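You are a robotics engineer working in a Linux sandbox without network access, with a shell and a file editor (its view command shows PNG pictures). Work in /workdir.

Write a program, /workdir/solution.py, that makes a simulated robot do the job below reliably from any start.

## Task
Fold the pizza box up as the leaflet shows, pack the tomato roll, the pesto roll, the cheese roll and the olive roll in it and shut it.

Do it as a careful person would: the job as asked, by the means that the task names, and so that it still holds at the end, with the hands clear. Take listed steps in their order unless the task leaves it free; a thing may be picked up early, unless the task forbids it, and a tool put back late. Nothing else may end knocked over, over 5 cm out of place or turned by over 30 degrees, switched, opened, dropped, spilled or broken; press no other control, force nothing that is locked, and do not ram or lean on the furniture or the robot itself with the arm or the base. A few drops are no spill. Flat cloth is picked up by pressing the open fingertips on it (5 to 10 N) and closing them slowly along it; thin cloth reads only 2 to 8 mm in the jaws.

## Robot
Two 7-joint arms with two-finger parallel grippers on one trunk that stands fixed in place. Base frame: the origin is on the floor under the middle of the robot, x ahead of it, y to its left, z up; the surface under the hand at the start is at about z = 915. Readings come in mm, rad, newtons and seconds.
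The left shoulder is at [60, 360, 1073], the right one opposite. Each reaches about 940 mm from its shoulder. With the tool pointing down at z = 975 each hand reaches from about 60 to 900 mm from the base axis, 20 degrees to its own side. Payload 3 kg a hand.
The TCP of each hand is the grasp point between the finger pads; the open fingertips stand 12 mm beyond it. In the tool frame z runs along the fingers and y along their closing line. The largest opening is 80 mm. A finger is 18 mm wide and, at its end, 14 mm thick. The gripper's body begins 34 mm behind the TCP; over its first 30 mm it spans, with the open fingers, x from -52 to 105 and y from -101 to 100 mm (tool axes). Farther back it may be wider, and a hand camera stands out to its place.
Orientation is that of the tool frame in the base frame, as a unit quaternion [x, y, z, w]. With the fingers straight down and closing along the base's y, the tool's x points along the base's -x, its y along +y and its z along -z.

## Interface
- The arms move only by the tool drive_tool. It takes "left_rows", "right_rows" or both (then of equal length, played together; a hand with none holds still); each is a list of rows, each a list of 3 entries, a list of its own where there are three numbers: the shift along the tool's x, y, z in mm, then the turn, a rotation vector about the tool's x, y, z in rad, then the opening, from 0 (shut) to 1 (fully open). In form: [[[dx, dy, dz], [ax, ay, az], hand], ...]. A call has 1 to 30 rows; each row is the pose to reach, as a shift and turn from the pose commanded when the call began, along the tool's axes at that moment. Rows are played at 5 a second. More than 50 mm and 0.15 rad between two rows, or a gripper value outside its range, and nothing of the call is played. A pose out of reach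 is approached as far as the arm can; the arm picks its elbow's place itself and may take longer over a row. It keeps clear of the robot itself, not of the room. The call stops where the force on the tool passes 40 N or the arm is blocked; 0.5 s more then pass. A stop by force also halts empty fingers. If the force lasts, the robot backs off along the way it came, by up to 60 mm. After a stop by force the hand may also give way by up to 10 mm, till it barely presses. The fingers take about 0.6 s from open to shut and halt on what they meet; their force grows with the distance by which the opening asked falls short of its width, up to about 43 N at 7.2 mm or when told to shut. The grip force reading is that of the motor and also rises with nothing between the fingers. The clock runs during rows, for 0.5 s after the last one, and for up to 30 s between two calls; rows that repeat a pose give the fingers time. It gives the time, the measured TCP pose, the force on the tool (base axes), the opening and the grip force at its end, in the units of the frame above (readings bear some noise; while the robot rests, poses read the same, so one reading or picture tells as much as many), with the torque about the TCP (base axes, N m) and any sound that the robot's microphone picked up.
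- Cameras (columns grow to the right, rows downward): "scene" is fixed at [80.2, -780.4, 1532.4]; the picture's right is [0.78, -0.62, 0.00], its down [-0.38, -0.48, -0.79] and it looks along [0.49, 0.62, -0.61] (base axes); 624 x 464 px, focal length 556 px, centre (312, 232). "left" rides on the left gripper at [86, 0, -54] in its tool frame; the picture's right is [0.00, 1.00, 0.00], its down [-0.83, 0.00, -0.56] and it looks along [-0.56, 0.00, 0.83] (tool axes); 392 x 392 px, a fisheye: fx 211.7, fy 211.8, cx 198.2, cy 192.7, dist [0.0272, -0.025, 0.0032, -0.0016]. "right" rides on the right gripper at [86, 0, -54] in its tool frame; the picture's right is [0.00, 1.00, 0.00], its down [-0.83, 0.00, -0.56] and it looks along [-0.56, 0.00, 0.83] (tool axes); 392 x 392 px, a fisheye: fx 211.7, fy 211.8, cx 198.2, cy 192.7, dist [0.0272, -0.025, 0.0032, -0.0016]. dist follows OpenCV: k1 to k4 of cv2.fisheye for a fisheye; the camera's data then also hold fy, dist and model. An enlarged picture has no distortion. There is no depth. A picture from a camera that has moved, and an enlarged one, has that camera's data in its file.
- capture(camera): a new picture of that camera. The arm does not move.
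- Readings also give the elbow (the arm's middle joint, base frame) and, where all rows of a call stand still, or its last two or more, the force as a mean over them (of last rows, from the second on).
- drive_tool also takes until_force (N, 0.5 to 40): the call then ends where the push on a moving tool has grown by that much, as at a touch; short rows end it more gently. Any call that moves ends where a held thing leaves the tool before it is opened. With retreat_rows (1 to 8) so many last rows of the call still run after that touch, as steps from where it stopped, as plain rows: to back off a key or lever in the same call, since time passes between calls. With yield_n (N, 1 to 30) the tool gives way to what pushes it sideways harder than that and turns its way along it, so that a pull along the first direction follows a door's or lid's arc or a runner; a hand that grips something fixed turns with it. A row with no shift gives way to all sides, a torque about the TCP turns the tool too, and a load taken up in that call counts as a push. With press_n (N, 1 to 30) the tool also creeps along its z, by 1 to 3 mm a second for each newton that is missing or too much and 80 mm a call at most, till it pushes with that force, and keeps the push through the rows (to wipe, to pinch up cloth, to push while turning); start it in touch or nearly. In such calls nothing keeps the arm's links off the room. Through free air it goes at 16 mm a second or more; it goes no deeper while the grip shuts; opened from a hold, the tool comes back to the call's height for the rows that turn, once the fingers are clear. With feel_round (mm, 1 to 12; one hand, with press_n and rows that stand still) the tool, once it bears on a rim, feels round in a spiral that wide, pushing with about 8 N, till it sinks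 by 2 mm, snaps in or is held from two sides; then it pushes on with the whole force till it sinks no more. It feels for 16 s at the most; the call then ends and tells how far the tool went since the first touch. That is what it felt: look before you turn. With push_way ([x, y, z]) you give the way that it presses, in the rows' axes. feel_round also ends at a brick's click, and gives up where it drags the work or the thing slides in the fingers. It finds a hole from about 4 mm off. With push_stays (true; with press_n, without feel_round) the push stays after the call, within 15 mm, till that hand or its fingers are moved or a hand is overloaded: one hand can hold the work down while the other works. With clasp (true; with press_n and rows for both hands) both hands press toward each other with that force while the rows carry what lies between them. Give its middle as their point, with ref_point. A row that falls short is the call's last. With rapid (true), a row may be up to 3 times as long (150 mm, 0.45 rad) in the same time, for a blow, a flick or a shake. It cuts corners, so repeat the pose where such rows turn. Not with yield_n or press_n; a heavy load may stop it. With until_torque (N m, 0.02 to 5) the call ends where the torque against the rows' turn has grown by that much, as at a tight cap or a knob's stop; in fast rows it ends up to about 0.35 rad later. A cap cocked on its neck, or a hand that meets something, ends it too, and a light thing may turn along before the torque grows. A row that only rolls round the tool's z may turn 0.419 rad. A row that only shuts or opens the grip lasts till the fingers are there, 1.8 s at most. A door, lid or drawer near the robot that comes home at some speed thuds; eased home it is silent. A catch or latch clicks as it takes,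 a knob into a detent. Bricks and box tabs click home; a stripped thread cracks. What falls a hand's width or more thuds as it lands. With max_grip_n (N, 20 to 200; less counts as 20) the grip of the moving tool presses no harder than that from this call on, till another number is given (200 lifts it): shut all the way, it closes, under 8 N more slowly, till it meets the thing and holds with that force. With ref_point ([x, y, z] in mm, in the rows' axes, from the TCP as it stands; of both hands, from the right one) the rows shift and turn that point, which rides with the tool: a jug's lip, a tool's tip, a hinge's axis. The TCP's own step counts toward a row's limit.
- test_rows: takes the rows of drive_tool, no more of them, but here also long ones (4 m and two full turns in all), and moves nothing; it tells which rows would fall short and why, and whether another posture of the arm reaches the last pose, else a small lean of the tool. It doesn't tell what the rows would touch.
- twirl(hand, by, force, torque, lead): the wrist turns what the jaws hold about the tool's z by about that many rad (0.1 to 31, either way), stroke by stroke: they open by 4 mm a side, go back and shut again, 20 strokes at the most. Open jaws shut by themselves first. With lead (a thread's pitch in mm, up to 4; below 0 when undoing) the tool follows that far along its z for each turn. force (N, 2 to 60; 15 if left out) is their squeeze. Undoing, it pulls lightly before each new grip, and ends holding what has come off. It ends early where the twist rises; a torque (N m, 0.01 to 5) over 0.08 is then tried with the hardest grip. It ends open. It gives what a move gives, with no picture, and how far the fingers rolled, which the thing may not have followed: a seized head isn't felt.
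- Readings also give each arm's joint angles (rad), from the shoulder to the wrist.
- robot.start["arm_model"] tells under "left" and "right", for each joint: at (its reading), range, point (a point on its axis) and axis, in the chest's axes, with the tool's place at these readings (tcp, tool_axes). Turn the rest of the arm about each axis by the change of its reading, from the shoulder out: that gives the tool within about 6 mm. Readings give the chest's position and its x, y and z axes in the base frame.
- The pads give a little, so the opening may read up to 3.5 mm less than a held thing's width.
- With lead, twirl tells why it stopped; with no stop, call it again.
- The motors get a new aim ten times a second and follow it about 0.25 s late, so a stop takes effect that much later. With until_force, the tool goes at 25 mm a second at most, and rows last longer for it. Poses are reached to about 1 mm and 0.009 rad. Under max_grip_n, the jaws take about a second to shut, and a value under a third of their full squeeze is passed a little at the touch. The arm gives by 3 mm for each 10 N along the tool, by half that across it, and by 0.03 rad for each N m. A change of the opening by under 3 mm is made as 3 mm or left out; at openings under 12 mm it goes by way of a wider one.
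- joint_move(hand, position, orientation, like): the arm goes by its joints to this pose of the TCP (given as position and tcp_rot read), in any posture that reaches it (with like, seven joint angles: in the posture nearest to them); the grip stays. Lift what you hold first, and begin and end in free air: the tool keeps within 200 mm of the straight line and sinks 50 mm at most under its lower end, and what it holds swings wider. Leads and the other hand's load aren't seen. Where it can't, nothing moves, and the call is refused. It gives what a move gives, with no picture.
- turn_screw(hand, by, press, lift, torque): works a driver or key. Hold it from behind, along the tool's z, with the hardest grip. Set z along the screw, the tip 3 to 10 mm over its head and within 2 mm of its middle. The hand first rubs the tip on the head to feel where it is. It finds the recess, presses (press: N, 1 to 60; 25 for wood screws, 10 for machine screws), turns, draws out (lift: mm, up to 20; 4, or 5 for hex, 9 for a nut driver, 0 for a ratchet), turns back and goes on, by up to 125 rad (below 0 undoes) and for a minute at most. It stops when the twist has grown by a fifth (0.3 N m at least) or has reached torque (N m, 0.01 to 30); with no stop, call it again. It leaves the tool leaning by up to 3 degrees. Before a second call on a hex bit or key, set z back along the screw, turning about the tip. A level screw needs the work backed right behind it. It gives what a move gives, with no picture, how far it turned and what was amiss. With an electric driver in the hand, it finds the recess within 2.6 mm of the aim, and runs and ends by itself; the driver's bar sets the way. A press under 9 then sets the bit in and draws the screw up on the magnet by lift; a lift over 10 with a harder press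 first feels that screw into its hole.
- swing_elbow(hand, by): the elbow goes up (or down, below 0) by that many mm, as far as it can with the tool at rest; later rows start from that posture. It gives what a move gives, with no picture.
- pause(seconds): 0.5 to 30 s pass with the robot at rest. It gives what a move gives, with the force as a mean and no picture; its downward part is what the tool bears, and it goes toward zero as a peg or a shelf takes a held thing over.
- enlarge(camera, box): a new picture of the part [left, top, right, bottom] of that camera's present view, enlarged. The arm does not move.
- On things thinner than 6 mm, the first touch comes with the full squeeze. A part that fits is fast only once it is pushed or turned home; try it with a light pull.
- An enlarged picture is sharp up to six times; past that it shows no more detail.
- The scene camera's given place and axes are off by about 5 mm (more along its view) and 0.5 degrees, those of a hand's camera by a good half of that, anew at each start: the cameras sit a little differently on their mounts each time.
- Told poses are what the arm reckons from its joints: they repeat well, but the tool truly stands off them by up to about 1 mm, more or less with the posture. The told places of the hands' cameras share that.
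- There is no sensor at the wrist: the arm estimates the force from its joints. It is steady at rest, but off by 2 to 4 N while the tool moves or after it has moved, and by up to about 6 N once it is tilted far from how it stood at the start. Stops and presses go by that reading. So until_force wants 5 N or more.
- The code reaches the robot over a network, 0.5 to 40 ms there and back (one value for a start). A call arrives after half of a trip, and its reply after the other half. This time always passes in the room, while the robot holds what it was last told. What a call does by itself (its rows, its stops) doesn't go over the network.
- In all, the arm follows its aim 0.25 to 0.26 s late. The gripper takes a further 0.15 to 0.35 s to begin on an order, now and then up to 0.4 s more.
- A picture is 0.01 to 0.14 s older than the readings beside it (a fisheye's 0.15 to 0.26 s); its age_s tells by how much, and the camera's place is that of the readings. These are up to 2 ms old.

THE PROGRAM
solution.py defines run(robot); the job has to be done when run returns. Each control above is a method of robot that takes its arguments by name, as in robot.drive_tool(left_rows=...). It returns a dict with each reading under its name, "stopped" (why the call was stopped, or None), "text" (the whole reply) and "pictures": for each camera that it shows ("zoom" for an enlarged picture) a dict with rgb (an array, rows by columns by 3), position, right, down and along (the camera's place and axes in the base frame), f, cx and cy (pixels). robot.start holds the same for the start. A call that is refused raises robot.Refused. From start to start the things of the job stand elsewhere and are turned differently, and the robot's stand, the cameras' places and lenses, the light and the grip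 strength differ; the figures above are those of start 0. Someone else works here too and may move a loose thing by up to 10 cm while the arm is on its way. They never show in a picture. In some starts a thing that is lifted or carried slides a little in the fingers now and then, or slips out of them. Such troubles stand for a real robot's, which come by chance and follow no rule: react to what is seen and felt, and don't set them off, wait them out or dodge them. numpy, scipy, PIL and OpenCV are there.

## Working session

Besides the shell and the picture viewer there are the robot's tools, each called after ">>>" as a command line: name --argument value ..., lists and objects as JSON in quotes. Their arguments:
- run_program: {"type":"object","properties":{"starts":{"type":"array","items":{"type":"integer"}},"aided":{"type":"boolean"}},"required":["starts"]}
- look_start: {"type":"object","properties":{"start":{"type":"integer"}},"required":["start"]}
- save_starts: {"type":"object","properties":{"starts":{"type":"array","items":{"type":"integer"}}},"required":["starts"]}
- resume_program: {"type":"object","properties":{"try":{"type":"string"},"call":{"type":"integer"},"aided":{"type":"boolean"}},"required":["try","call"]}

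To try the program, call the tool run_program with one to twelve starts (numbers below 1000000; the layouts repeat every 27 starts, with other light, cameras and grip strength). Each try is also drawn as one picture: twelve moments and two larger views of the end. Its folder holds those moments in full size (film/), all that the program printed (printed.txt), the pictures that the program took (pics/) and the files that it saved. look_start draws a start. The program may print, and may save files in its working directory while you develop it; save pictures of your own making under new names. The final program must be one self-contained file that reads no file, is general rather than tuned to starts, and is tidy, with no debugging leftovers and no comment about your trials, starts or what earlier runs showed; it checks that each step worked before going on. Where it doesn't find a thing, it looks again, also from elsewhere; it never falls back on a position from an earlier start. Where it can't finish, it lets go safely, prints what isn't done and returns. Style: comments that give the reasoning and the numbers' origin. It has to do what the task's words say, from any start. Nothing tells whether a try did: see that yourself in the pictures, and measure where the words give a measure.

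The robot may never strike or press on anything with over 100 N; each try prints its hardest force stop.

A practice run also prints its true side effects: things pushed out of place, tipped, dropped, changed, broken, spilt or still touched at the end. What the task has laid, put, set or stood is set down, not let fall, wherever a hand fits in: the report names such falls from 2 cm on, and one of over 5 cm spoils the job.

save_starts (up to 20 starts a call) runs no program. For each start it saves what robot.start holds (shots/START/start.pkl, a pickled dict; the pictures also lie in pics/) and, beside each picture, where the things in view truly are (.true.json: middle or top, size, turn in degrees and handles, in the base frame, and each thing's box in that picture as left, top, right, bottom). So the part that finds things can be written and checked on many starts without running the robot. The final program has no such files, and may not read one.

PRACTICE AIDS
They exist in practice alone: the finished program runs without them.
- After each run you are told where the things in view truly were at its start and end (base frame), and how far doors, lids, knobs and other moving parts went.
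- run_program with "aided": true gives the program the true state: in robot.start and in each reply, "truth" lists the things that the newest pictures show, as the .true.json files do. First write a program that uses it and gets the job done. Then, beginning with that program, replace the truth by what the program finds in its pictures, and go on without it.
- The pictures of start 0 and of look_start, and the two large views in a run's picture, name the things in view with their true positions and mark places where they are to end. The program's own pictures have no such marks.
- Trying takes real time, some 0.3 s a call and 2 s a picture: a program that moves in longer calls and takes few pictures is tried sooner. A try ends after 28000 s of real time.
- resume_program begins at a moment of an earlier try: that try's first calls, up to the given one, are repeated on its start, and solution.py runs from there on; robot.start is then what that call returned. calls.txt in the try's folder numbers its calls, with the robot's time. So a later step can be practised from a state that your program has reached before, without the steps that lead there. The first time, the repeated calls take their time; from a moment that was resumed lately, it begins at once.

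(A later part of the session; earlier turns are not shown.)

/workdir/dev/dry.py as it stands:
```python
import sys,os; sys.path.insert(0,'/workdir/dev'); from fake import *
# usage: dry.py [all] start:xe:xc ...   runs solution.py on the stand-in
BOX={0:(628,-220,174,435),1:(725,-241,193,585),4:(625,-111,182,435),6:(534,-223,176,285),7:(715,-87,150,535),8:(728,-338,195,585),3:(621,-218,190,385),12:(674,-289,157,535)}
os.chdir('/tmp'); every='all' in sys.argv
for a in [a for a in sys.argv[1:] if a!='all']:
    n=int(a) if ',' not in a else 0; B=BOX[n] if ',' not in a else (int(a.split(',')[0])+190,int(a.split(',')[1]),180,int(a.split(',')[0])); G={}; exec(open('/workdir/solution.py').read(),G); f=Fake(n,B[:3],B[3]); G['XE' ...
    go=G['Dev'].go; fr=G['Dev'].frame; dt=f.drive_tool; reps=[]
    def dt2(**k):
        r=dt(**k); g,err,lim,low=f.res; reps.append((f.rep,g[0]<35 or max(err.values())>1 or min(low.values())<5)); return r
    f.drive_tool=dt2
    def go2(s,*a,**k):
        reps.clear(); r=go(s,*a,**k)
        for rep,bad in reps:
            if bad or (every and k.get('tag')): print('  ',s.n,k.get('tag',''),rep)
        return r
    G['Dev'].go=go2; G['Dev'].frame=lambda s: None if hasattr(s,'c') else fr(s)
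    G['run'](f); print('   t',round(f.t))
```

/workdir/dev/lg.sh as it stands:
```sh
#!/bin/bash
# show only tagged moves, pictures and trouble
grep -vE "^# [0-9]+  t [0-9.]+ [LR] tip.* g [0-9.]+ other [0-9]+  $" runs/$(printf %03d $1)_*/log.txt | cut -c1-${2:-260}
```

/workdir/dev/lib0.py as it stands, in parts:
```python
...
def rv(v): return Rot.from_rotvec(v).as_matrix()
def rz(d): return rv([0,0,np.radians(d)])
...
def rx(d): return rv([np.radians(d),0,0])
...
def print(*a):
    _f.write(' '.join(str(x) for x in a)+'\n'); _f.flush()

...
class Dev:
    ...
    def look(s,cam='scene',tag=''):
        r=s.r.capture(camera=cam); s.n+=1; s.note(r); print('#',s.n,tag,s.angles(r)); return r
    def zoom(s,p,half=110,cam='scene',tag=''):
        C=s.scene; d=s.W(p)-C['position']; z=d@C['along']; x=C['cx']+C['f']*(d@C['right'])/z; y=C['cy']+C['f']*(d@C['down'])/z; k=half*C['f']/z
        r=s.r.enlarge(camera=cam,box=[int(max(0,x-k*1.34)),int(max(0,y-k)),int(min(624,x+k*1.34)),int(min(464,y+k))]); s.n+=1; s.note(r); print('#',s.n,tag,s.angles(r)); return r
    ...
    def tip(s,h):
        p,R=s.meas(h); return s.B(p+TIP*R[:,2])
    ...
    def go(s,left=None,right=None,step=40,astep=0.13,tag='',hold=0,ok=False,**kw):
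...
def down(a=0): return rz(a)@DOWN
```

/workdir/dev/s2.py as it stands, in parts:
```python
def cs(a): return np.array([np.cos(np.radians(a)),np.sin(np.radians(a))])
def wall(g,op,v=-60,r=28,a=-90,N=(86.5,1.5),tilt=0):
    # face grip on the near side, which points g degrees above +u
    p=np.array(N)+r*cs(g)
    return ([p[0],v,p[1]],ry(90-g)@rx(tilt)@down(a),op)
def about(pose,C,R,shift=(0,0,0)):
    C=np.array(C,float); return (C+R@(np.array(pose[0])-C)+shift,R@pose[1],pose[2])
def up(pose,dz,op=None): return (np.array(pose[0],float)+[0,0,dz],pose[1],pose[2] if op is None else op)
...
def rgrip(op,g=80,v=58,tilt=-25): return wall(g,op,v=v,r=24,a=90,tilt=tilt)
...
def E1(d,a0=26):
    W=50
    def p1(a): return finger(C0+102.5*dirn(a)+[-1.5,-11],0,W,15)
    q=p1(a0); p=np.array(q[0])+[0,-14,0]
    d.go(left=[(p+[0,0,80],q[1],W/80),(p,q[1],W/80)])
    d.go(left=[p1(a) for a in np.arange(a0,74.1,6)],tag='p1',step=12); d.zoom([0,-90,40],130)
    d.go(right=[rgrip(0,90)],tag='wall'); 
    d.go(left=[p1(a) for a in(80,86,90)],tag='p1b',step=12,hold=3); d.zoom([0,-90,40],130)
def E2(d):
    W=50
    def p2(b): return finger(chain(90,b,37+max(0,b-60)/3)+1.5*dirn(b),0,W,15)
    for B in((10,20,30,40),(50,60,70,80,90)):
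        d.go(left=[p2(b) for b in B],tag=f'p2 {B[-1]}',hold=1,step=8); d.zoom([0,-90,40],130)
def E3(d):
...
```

View /workdir/pics/s.png

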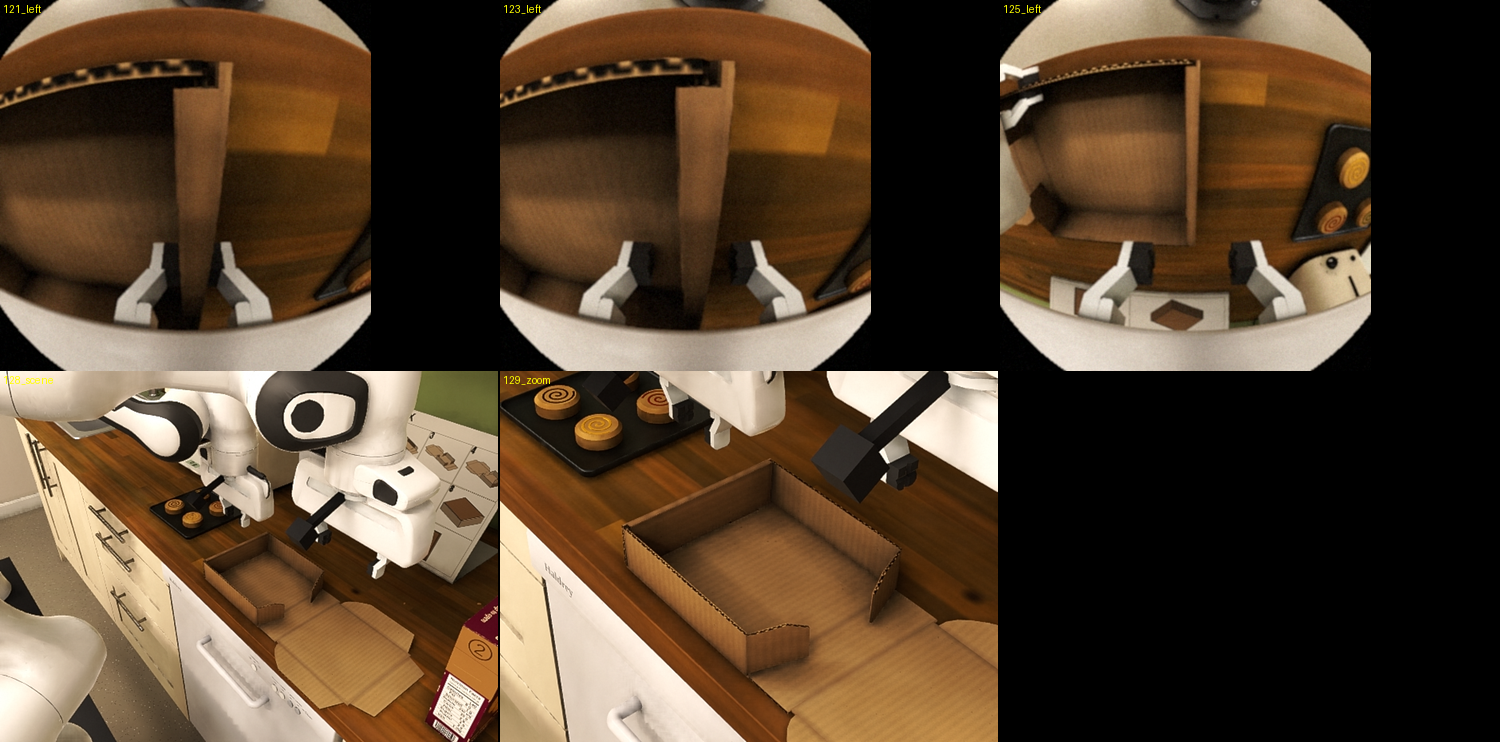

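```bash
cd /workdir
grep -h "w 10" runs/029*/log.txt | cut -c150-600; cat > dev/s3.py <<'E'
def seat(d):
    d.go(left=[([0,-88.5,d.tip('left')[2]],down(0),.4)],hold=2); d.go(left=[([0,-88.5,70],down(0),.4)])
    d.go(left=[([0,-86,70],down(0),0),([0,-86,58],down(0),0)],hold=2,step=10)
    d.go(left=[([0,-86,44],down(0),0)],until_force=12,ok=True,tag='seat',step=5); d.look('left')
    d.go(left=[([0,-86,75],down(0),0)]); d.look('left')
def earpinch(d,s):
    R=down(90-17.5*s); S=np.array([s,1,1])
    def q(x,v,op,z=10): return (S*[x,v,z],R,op/80)
    d.go(right=[q(74,122,46,80),q(74,122,46)],step=30)
    d.go(right=[q(74,65,46)],step=8,tag='push'); d.look('right')
    for w,x,v in((36,76,63),(28,77.5,61.5),(22,78,61),(0,78,61)):
        d.go(right=[q(x,v,w)],hold=3,tag=f'pinch {w}'); d.look('right')
    d.go(right=[q(78,61,0)],hold=20,tag='held'); d.look('right')
    d.go(right=[q(74,65,46)],hold=2); d.go(right=[q(74,115,46),q(74,115,46,80)],step=20); d.look('right')
E
cat > dev/e21.py <<'E'
def main(robot):
    d=Dev(robot); d.op['right']=0; d.op['left']=0; d.c=np.array([543,-227.5,915.]); d.R=rz(180)
    seat(d)
    d.go(left=[([0,-88.5,75],down(0),.4)],hold=2); d.go(left=[([0,-88.5,20],down(0),.4)],step=20); d.go(left=[([0,-88.5,20],down(0),0)],hold=2)
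    d.go(right=[rgrip(.5,90,49)],hold=3); d.go(right=[up(rgrip(.5,90,49),70)])
    earpinch(d,1); earpinch(d,-1)
E
cat dev/lib0.py dev/s2.py dev/s3.py dev/e21.py > solution.py
```

```text
he tool; the commanded pose is now the  
```

>>> resume_program --try "029_start0" --call 91 --aided true

```text
start 0: the program ran to its end; ended at 216 s after 44 calls; force stops 0; side effects: pizza box front is still touched; pizza box inner is still touched; picture: runs/031_start0/film.png
truly, at the start (base frame, mm): pizza box middle [628.0, -220.0, 916.0], turned 174.0 degrees; tomato roll middle [637.0, 67.0, 929.0], turned -88.0 degrees; pizza box inside top [627.0, -221.0, 918.0], turned 174.0 degrees; pesto roll middle [634.0, 151.0, 929.0], turned -18.0 degrees; cheese roll middle [553.0, 64.0, 929.0], turned 52.0 degrees; olive roll middle [550.0, 147.0, 929.0], turned 122.0 degrees; pizza box right back ear middle [505.0, -322.0, 916.0], turned to 0.0 degrees (shut 90.0, open 0.0); pizza box right side middle [518.0, -207.0, 916.0], turned to 0.0 degrees (shut 90.0, open 0.0); pizza box back wall middle [615.0, -335.0, 916.0], turned to -0.0 degrees (shut 90.0, open 0.0); pizza box right lid wing middle [502.0, -437.0, 916.0], turned to 0.0 degrees (shut 90.0, open 0.0); pizza box lid middle [603.0, -444.0, 916.0], turned to 0.0 degrees (shut 90.0, open 0.0); pizza box right front ear middle [531.0, -91.0, 916.0], turned to -0.0 degrees (shut 90.0, open 0.0); pizza box left back ear middle [725.0, -346.0, 916.0], turned to 0.0 degrees (shut 90.0, open 0.0); pizza box front wall middle [640.0, -104.0, 916.0], turned to -0.0 degrees (shut 90.0, open 0.0); pizza box left side middle [738.0, -232.0, 916.0], turned to 0.0 degrees (shut 90.0, open 0.0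); kitchen scale tare button middle [726.0, 277.0, 934.0], slid to -0.0 (shut 0.0, open 2.0)
truly, at the end (base frame, mm): pizza box middle [544.0, -227.0, 917.0], turned -180.0 degrees; tomato roll middle [637.0, 67.0, 929.0], turned -88.0 degrees; pizza box inside top [544.0, -229.0, 918.0], turned -180.0 degrees; pesto roll middle [634.0, 151.0, 929.0], turned -18.0 degrees; cheese roll middle [553.0, 64.0, 929.0], turned 52.0 degrees; olive roll middle [550.0, 147.0, 929.0], turned 122.0 degrees; pizza box inner wall middle [544.0, -142.0, 942.0], turned to 99.0 degrees (shut 90.0, open 0.0); pizza box front wall middle [544.0, -135.0, 941.0], turned to 89.6 degrees (shut 90.0, open 0.0); pizza box wall top middle [544.0, -139.0, 965.0], turned to 81.5 degrees (shut 90.0, open 0.0); pizza box right front ear middle [486.0, -139.0, 941.0], turned to 89.6 degrees (shut 90.0, open 0.0); pizza box left back ear middle [604.0, -310.0, 940.0], turned to 101.6 degrees (shut 90.0, open 0.0); pizza box back wall middle [545.0, -343.0, 917.0], turned to 0.0 degrees (shut 90.0, open 0.0); pizza box right side middle [457.0, -227.0, 941.0], turned to 88.8 degrees (shut 90.0, open 0.0); pizza box left side middle [630.0, -227.0, 941.0], turned to 90.6 degrees (shut 90.0, open 0.0); pizza box left lid wing middle [645.0, -456.0, 920.0], turned to 10.2 degrees (shut 90.0, open 0.0); pizza box right back ear middle [484.0, -310.0, 941.0], turned to 101.2 degrees (shut 90.0, open 0.0)
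truly, parts that move: pizza box right back ear turns from 90 (shut) to 0 (open) degrees: 0 at the start, 0 to 172 on the way, 101.2 at the end; pizza box right side turns from 90 (shut) to 0 (open) degrees: 0 at the start, 0 to 89.6 on the way, 88.8 at the end; pizza box back wall turns from 90 (shut) to 0 (open) degrees: -0 at the start, -0.4 to 0.2 on the way, 0 at the end; pizza box right lid wing turns from 90 (shut) to 0 (open) degrees: 0 at the start, 0 to 0 on the way, 0 at the end; pizza box lid turns from 90 (shut) to 0 (open) degrees: 0 at the start, 0 to 0 on the way, 0 at the end; pizza box right front ear turns from 90 (shut) to 0 (open) degrees: -0 at the start, -0 to 89.6 on the way, 89.6 at the end; pizza box left back ear turns from 90 (shut) to 0 (open) degrees: 0 at the start, 0 to 172 on the way, 101.6 at the end; pizza box front wall turns from 90 (shut) to 0 (open) degrees: -0 at the start, -0 to 89.9 on the way, 89.6 at the end
```

```bash
cd /workdir && dev/lg.sh 31 330
```

```text
# 4 seat t 170.8 L tip [ -0.9 -85.2  53. ] err [0. 0. 0.] F [-1.2 -0.8  1.4] w 0.0 g 33.8 other 2 stopped in row 3 (left hand): the force on the tool changed by as much as was asked; the c ['heard: click, click']
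# 5  wall_top=81 inner_wall=98 front_wall=90 R_back_ear=72 R_side=89 R_front_ear=90 L_side=89 L_back_ear=68 | box [543.0, -227.0, 917.0] 180.0 tilt 0
# 7  wall_top=81 R_back_ear=72 R_side=89 inner_wall=98 front_wall=90 R_front_ear=90 L_side=89 L_back_ear=68 | box [544.0, -227.0, 917.0] 180.0 tilt 0
# 14 push t 182.8 R tip [73.  65.1  9.6] err [-1.   0.1 -0.4] F [-0.7  1.4 -0.5] w 45.4 g 0.3 other 1  
# 15  inner_wall=99 front_wall=90 R_back_ear=126 wall_top=82 R_front_ear=90 R_side=89 L_side=89 L_back_ear=68 | box [544.0, -227.0, 917.0] -180.0 tilt 0
# 16 pinch 36 t 184.1 R tip [75.9 63.   9.5] err [-0.1 -0.  -0.5] F [-0.8  0.4 -0.2] w 35.8 g 0.8 other 1  
# 17  inner_wall=99 front_wall=90 R_back_ear=136 wall_top=82 R_front_ear=90 R_side=89 L_side=89 L_back_ear=68 | box [544.0, -227.0, 917.0] -180.0 tilt 0
# 18 pinch 28 t 185.5 R tip [77.2 61.5  9.8] err [-0.3 -0.  -0.2] F [-1.4  1.3  0.3] w 27.8 g 0.2 other 1  
# 19  inner_wall=99 front_wall=90 R_back_ear=144 wall_top=82 R_front_ear=90 R_side=89 L_side=89 L_back_ear=68 | box [544.0, -227.0, 917.0] -180.0 tilt 0
# 20 pinch 22 t 187.0 R tip [77.5 61.7  9.6] err [-0.5  0.7 -0.4] F [ 0.6  2.3 -0.1] w 22.1 g 1.0 other 3  
# 21  inner_wall=99 front_wall=90 R_back_ear=151 wall_top=82 R_front_ear=90 R_side=89 L_side=89 L_back_ear=68 | box [545.0, -227.0, 917.0] -179.0 tilt 0
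# 22 pinch 0 t 188.5 R tip [78.8 60.2  9.4] err [ 0.8 -0.8 -0.6] F [4.7 1.3 0.6] w 10.2 g 42.9 other 5  
# 23  R_back_ear=172 inner_wall=99 front_wall=90 wall_top=82 R_front_ear=90 R_side=89 L_side=89 L_back_ear=68 | box [548.0, -226.0, 917.0] -179.0 tilt 0
# 24 held t 193.2 R tip [78.9 60.1  9.4] err [ 0.9 -0.9 -0.6] F [5.1 1.1 0.7] w 10.2 g 42.7 other 5  
# 25  R_back_ear=172 inner_wall=99 front_wall=90 wall_top=82 R_front_ear=90 R_side=89 L_side=89 L_back_ear=68 | box [548.0, -226.0, 917.0] -179.0 tilt 0
# 28  inner_wall=99 front_wall=90 wall_top=82 R_front_ear=90 R_back_ear=101 R_side=89 L_side=89 L_back_ear=68 | box [545.0, -227.0, 917.0] -179.0 tilt 0
# 30 push t 201.0 R tip [-74.1  64.6   9.4] err [-0.1 -0.4 -0.6] F [0.7 2.4 1.2] w 46.4 g 0.1 other 3  
# 31  inner_wall=99 front_wall=90 L_back_ear=123 wall_top=82 R_front_ear=90 L_side=89 R_side=89 R_back_ear=101 L_lid_wing=10 | box [545.0, -227.0, 917.0] -179.0 tilt 0
# 32 pinch 36 t 202.7 R tip [-76.4  63.3   9.6] err [-0.4  0.3 -0.4] F [0.6 1.2 0.4] w 36.5 g 0.7 other 3  
# 33  inner_wall=99 front_wall=90 L_back_ear=132 wall_top=82 R_front_ear=90 L_side=89 R_side=89 R_back_ear=101 L_lid_wing=10 | box [545.0, -227.0, 917.0] -179.0 tilt 0
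# 34 pinch 28 t 204.8 R tip [-78.1  61.3   9.6] err [-0.6 -0.2 -0.4] F [-0.2  1.9 -0.6] w 26.2 g 1.1 other 2  
# 35  inner_wall=99 front_wall=90 L_back_ear=145 wall_top=82 R_front_ear=90 L_side=89 R_side=89 R_back_ear=101 L_lid_wing=10 | box [543.0, -227.0, 917.0] 180.0 tilt 0
# 36 pinch 22 t 206.1 R tip [-78.6  61.5   9.5] err [-0.6  0.5 -0.5] F [-1.4  1.3 -0.9] w 20.8 g 1.6 other 3  
# 37  inner_wall=99 front_wall=90 L_back_ear=153 wall_top=82 R_front_ear=90 L_side=90 R_side=89 R_back_ear=101 L_lid_wing=10 | box [542.0, -227.0, 917.0] 179.0 tilt 0
# 38 pinch 0 t 208.2 R tip [-80.   61.5  10. ] err [-2.   0.5  0. ] F [-5.2  1.3  0.4] w 10.6 g 38.2 other 6  
# 39  L_back_ear=172 inner_wall=99 front_wall=90 wall_top=82 R_front_ear=90 L_side=90 R_side=89 R_back_ear=101 L_lid_wing=10 | box [539.0, -228.0, 917.0] 179.0 tilt 0
# 40 held t 213.0 R tip [-80.1  61.5  10. ] err [-2.1  0.5  0. ] F [-5.4  1.1  0.4] w 10.6 g 38.7 other 6  
# 41  L_back_ear=172 inner_wall=99 front_wall=90 wall_top=82 R_front_ear=90 L_side=90 R_side=89 R_back_ear=101 L_lid_wing=10 | box [539.0, -228.0, 917.0] 179.0 tilt 0
# 44  inner_wall=99 front_wall=90 wall_top=82 R_front_ear=90 L_back_ear=102 R_side=89 L_side=91 L_lid_wing=10 R_back_ear=101 | box [544.0, -227.0, 917.0] -180.0 tilt 0
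```

```bash
cd /workdir
python3 - <<'E'
import json,glob,numpy as np
for s in range(14):
    T={}
    for f in glob.glob(f'shots/{s}/pics/*.true.json'):
        for t in json.load(open(f))['things']: T[t['name']]=t
    b=T['pizza box']
    o=[]
    for k,t in T.items():
        if k.startswith('pizza') or 'roll' in k or 'moves' in t and k not in('toaster browning dial','cracker box flap'): continue
        o.append(f"{k[:16]} {[int(x) for x in t.get('centre',t.get('top'))]}"+(f" {[int(x) for x in t['size']]} {t['yaw']:.0f}" if 'size' in t else ''))
    print(s,b['centre'][:2],b['yaw'],'; '.join(o))
E
```

```text
0 [628.0, -220.0] 174.0 
1 [725.0, -241.0] -167.0 small baking tin [728, 168, 920] [190, 190, 10] -95; toaster browning [877, 110, 953]
2 [720.0, -190.0] 178.0 small baking tin [726, 170, 920] [190, 190, 10] -89
3 [621.0, -218.0] -170.0 small baking tin [509, 135, 920] [190, 190, 10] 70; toaster browning [677, 60, 953]
4 [625.0, -111.0] -178.0 small baking tin [585, 222, 920] [190, 190, 10] -91; toaster browning [727, 160, 953]; toaster [867, 190, 1010] [170, 270, 190] -90; kitchen scale [810, 385, 924] [170, 220, 18] -88
5 [701.0, -186.0] 176.0 small baking tin [681, 188, 920] [190, 190, 10] 90
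6 [534.0, -223.0] 176.0 kitchen scale [660, 285, 924] [170, 220, 18] -88; toaster [717, 90, 1010] [170, 270, 190] -90
7 [715.0, -87.0] 150.0 small baking tin [710, 223, 920] [190, 190, 10] 92
8 [728.0, -338.0] -165.0 small baking tin [706, 16, 920] [190, 190, 10] -95; toaster browning [877, 10, 953]
9 [701.0, -257.0] 153.0 small baking tin [668, 67, 920] [190, 190, 10] 12; toaster browning [827, 10, 953]; kitchen scale [910, 235, 924] [170, 220, 18] -88
10 [630.0, -208.0] 163.0 small baking tin [652, 165, 920] [190, 190, 10] -173
11 [604.0, -180.0] -166.0 small baking tin [559, 253, 920] [190, 190, 10] -109
12 [674.0, -289.0] 157.0 
13 [720.0, -223.0] 165.0 small baking tin [706, 152, 920] [190, 190, 10] -88
```

```bash
cd /workdir
cat >> dev/s3.py <<'E'
def front(op,z=20,a=0): return ([0,-88.5,z],down(a),op)
def jaw(d2,H,lat,a,b,yaw):
    # a: the outer tip corner of the inner finger, b: the pad corner of the outer finger, both as (out from the crease, z)
    a=np.array(a,float); b=np.array(b,float); L=np.linalg.norm(b-a); e=(b-a)/L; w=L-15; m=b-e*w/2; d3=np.array([d2[0],d2[1],0.])
    return (d3*(H+m[0])+np.array(lat,float)+[0,0,m[1]],rv(np.cross(d3,[0,0,1])*np.arctan2(e[1],e[0]))@down(yaw),min(1,w/80))
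def lead(way,n=1):
    # the jaws get their order n rows before the arm
    return [(w[0],w[1],way[min(i+n,len(way)-1)][2]) for i,w in enumerate(way)]
BK=[0,91.5,1.5]
def raise_lid(d):
    F=[0,-93,0]; q=jaw((0,1),352,[0,0,0],(-83,39),(7,8),0)
    d.go(left=[about(front(0),F,rx(8))],right=[up(q,120)],step=30,tag='tilt'); d.zoom([0,200,30],220)
    d.go(right=[q],step=25)
    def hook(a):
        k=np.clip(a/20,0,1); rho=-19*(1-k); e=cs(rho); b1=np.array([91.5,1.5])+248*cs(a)+1.5*cs(a-90); b=b1-18*np.array([-e[1],e[0]])
        return jaw((0,1),0,[0,0,0],b-95*e,b,0)
    d.go(right=[hook(6)],step=8,tag='under'); d.zoom([0,300,30],130)
    d.go(right=[hook(a) for a in(9,12,15,18,21)],left=[about(front(0),F,rx(p)) for p in(7,5,3,1,0)],tag='21'); d.zoom([0,150,60],220)
    d.go(right=[hook(a) for a in(26,32,38,45)],tag='45'); d.look()
    d.go(right=[hook(a) for a in np.arange(52,99,6.5)],tag='97',hold=12); d.zoom([0,50,100],220)
    d.go(right=[hook(a) for a in np.arange(91,44,-6.5)]); d.look()
    d.go(right=[up(hook(45),70)])
def fold(d,d2,H,lat,yaw,end,a0=55):
    J=lambda a,b: jaw(d2,H,lat,a,b,yaw); A=np.array([-67.5,0.])
    r=np.hypot(*(J((-47,39),(43,8))[0][1:]-[91.5,1.5]))
    def arc(a):
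        q=J((-47,39),(43,8)); p=np.array([q[0][0],*(np.array([91.5,1.5])+r*cs(a+8))]); return (p,rx(min(15,a/2))@q[1],1)
    d.go(right=[up(arc(a0),60),arc(a0)])
    d.go(right=[arc(a) for a in np.arange(a0-10,5,-10)]+[J((-47,39),(43,8))],tag='pushed down',step=25); d.zoom(np.r_[np.array(d2)*H,20]+lat,120)
    d.go(right=[J((-65,39),(25,8))],step=6,tag='hooked'); d.look()
    d.go(right=[J((-67,28),(25,6)),J((-67.5,16),(25,4)),J((-67.5,7),(25,3)),J(A,(25,1))],step=5,tag='flat',hold=1); d.zoom(np.r_[np.array(d2)*H,20]+lat,120)
    B=np.array([(25,1),(16.5,7),(6.5,13),(-3.5,18),(-13.5,20),(-21.5,18),(-24.5,15.5)]); T=np.arange(0,end+.1,.5)
    P=np.c_[np.interp(T,range(7),B[:,0]),np.interp(T,range(7),B[:,1])]
    way=[J(A,b) for b in P]
    d.go(right=lead(way[:5]),tag='86'); d.look()
    d.go(right=lead(way[4:]),tag='folded',hold=15); d.zoom(np.r_[np.array(d2)*H,20]+lat,120)
    d.go(right=lead([J(A,b) for b in P[::-2]][:end-1]+[J(A,(20,20)),J(A+[0,10],(26,22))]),hold=1)
    q=J(A+[0,10],(26,22)); d.go(right=[about(q,BK,rx(a))[:1]+(rx(min(15,a/2))@q[1],1) for a in range(10,a0+1,10)],step=30); d.look()
E
cat > dev/e21.py <<'E'
def main(robot):
    d=Dev(robot); d.op['left']=0; d.scene=d.look()['pictures']['scene']; d.c=np.array([544,-227.3,915.]); d.R=rz(180)
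    d.go(right=[([0,200,150],down(0),1)])
    d.c+=[-14,100,0]; d.go(left=[front(0)],step=20)
    raise_lid(d)
    fold(d,(-1,0),81.5,[0,240,0],-90,6); fold(d,(1,0),81.5,[0,240,0],-90,6,40); fold(d,(0,1),312.6,[0,0,0],0,3,40)
E
cat dev/lib0.py dev/s2.py dev/s3.py dev/e21.py > solution.py; python3 dev/dry.py all 0 | tail -30; tail -2 runs/031*/calls.txt
```

```text
start 0
   4 tilt gap 227 L8R8 l: lim 1.01 j4 low 54 r: lim 0.78 j4 low 157
   7 under gap 211 L8R8 r: lim 0.61 j4 low 38
   9 21 gap 168 L8R8 l: lim 1.02 j4 low 55 r: lim 0.61 j4 low 58
   11 45 gap 147 L8R8 r: lim 0.64 j4 low 136
   13 97 gap -33 L6R8 r: lim 0.77 j4 low 223
   15  gap -7 L6R8 r: lim 0.74 j4 low 204
   19 pushed down gap 71 L6R5 r: lim 0.25 j7 low 37
   21 hooked gap 144 L8R8 r: lim 0.52 j7 low 37
   23 flat gap 123 L8R5 r: lim 0.52 j7 low 39
   25 86 gap 123 L8R5 r: lim 0.52 j7 low 38
   27 folded gap 122 L8R8 r: lim 0.44 j4 low 24
   33 pushed down gap 114 L8R8 r: lim 0.06 j4 low 62
   35 hooked gap 144 L8R8 r: lim 0.08 j4 low 57
   37 flat gap 134 L8R8 r: lim 0.15 j4 low 45
   39 86 gap 127 L8R8 r: lim 0.34 j4 low 38
   41 folded gap 122 L8R8 r: lim 0.50 j4 low 24
   47 pushed down gap 177 L8R8 r: lim 0.66 j4 low 37
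   49 hooked gap 209 L8R8 r: lim 0.65 j4 low 37
   51 flat gap 176 L8R5 r: lim 0.57 j4 low 39
   53 86 gap 157 L8R8 r: lim 0.56 j4 low 38
   55 folded gap 145 L8R8 r: lim 0.56 j4 low 32
   t 75
134 216.0 s drive_tool
135 216.0 s capture
```

```bash
cd /workdir && ls dev && cat dev/lib0.py
```

```text
dry.py
e1.py
e10.py
e11.py
e12.py
e13.py
e14.py
e15.py
e16.py
e17.py
e18.py
e19.py
e2.py
e20.py
e21.py
e3.py
e4.py
e5.py
e6.py
e7.py
e8.py
e9.py
fake.py
lg.sh
lib0.py
rect.py
s2.py
s3.py
sheet.py
steps.py
import numpy as np
from scipy.spatial.transform import Rotation as Rot
np.set_printoptions(precision=1,suppress=True,linewidth=200)
def rv(v): return Rot.from_rotvec(v).as_matrix()
def rz(d): return rv([0,0,np.radians(d)])
def ry(d): return rv([0,np.radians(d),0])
def rx(d): return rv([np.radians(d),0,0])
TIP=12.0
_f=open('log.txt','w'); _j=open('joints.txt','w')
def print(*a):
    _f.write(' '.join(str(x) for x in a)+'\n'); _f.flush()

class Quit(Exception): pass
def run(robot):
    try: main(robot)
    except Quit: pass
class Dev:
    def __init__(s,robot):
        s.r=robot; s.last=robot.start; s.T={}; s.n=0
        s.cmd={h:s.meas(h) for h in('left','right')}
        s.op={h:min(1,s.last[h+'_gripper_width']/80) for h in('left','right')}
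        s.note(robot.start); s.frame()
    def meas(s,h): return np.array(s.last[h+'_position'],float),Rot.from_quat(s.last[h+'_tcp_rot']).as_matrix()
    def note(s,r):
        if 'left_position' in r:
            s.last=r; _j.write(repr([s.n]+[list(r[h+k]) for h in('left','right') for k in('_position','_tcp_rot','_joint angles','_elbow')])+'\n'); _j.flush()
        for t in r.get('truth',[]) or []: s.T[t['name']]=t
    def frame(s):
        if 'pizza box' not in s.T: s.look()
        b=s.T['pizza box']; s.c=np.array([b['centre'][0],b['centre'][1],915.0]); s.R=rz(b['yaw'])
    def W(s,p): return s.c+s.R@np.array(p,float)
    def B(s,p): return s.R.T@(np.array(p,float)-s.c)
    def angles(s,r):
        return ' '.join(f"{t['name'][10:].replace('right','R').replace('left','L').replace(' ','_')}={t['now']:.0f}" for t in r.get('truth',[]) if 'now' in t and t['name'].startswith('pizza') and abs(t['now'])>.5)+''.join(f" | box {t['centre']} {t['yaw']} tilt {t['tilt']}" for t in r.get('truth',[]) if t['name']=='pizza box')
    def look(s,cam='scene',tag=''):
        r=s.r.capture(camera=cam); s.n+=1; s.note(r); print('#',s.n,tag,s.angles(r)); return r
    def zoom(s,p,half=110,cam='scene',tag=''):
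        C=s.scene; d=s.W(p)-C['position']; z=d@C['along']; x=C['cx']+C['f']*(d@C['right'])/z; y=C['cy']+C['f']*(d@C['down'])/z; k=half*C['f']/z
        r=s.r.enlarge(camera=cam,box=[int(max(0,x-k*1.34)),int(max(0,y-k)),int(min(624,x+k*1.34)),int(min(464,y+k))]); s.n+=1; s.note(r); print('#',s.n,tag,s.angles(r)); return r
    def pose(s,tip,Rb):
        R=s.R@Rb; return s.W(tip)-TIP*R[:,2],R
    def tip(s,h):
        p,R=s.meas(h); return s.B(p+TIP*R[:,2])
    def sync(s,h): s.cmd[h]=s.meas(h)
    def expand(s,h,way,step,astep):
        p0,R0=s.cmd[h]; o0=s.op[h]; out=[]
        for w in way:
            p,R=s.pose(w[0],w[1]); o=w[2] if len(w)>2 and w[2] is not None else o0
            d=Rot.from_matrix(R0.T@R).as_rotvec()
            n=max(1,int(np.ceil(max(np.linalg.norm(p-p0)/step,np.linalg.norm(d)/astep))))
            t0=p0+TIP*R0[:,2]; t1=p+TIP*R[:,2]
            for i in range(1,n+1):
                Ri=R0@rv(d*i/n); out.append((t0+(t1-t0)*i/n-TIP*Ri[:,2],Ri,o))
            p0,R0,o0=p,R,o
        return out
    def go(s,left=None,right=None,step=40,astep=0.13,tag='',hold=0,ok=False,**kw):
        P={h:s.expand(h,w,step,astep) for h,w in(('left',left),('right',right)) if w}
        n=max(len(v) for v in P.values())+hold
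        for h in P: P[h]+=[P[h][-1]]*(n-len(P[h]))
        for i in range(0,n,30):
            a={}
            for h in P:
                p0,R0=s.cmd[h]
                a[h+'_rows']=[[(R0.T@(p-p0)).tolist(),Rot.from_matrix(R0.T@R).as_rotvec().tolist(),float(o)] for p,R,o in P[h][i:i+30]]
            r=s.r.drive_tool(**a,**kw); s.n+=1; s.note(r)
            for h in P:
                p,R,o=P[h][i:i+30][-1]; s.cmd[h]=(p,R); s.op[h]=o
            short='out of reach' in r['text']
            if r['stopped'] or 'press_n' in kw or short:
                for h in (('left','right') if r['stopped'] else P): s.sync(h)
            if r['stopped'] or short: break
        extra=[l for l in r['text'].split('\n') if not l.startswith(('left_','right_','t:','chest','left joints','right joints','stopped','stops so far'))]
        print('#',s.n,tag,'t',r['t'],' '.join(f"{h[0].upper()} tip {s.tip(h)} err {s.R.T@(s.meas(h)[0]-s.cmd[h][0])} F {s.R.T@np.array(r[h+'_ft_force'])} w {r[h+'_gripper_width']} g {r[h+'_grip_force']}" for h in P),f"other {np.linalg.norm(r[('left' if 'right' in P else 'right')+'_ft_force']):.0f}",(r['stopped'] or '')[:90],extra or '')
        if short or (r['stopped'] and not ok): s.look(); s.look('left'); s.look('right'); raise Quit
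        return r
# tool straight down, its x along the box's +u (towards the robot), turned by a about the vertical
DOWN=np.diag([1.,-1,-1])
def down(a=0): return rz(a)@DOWN
```

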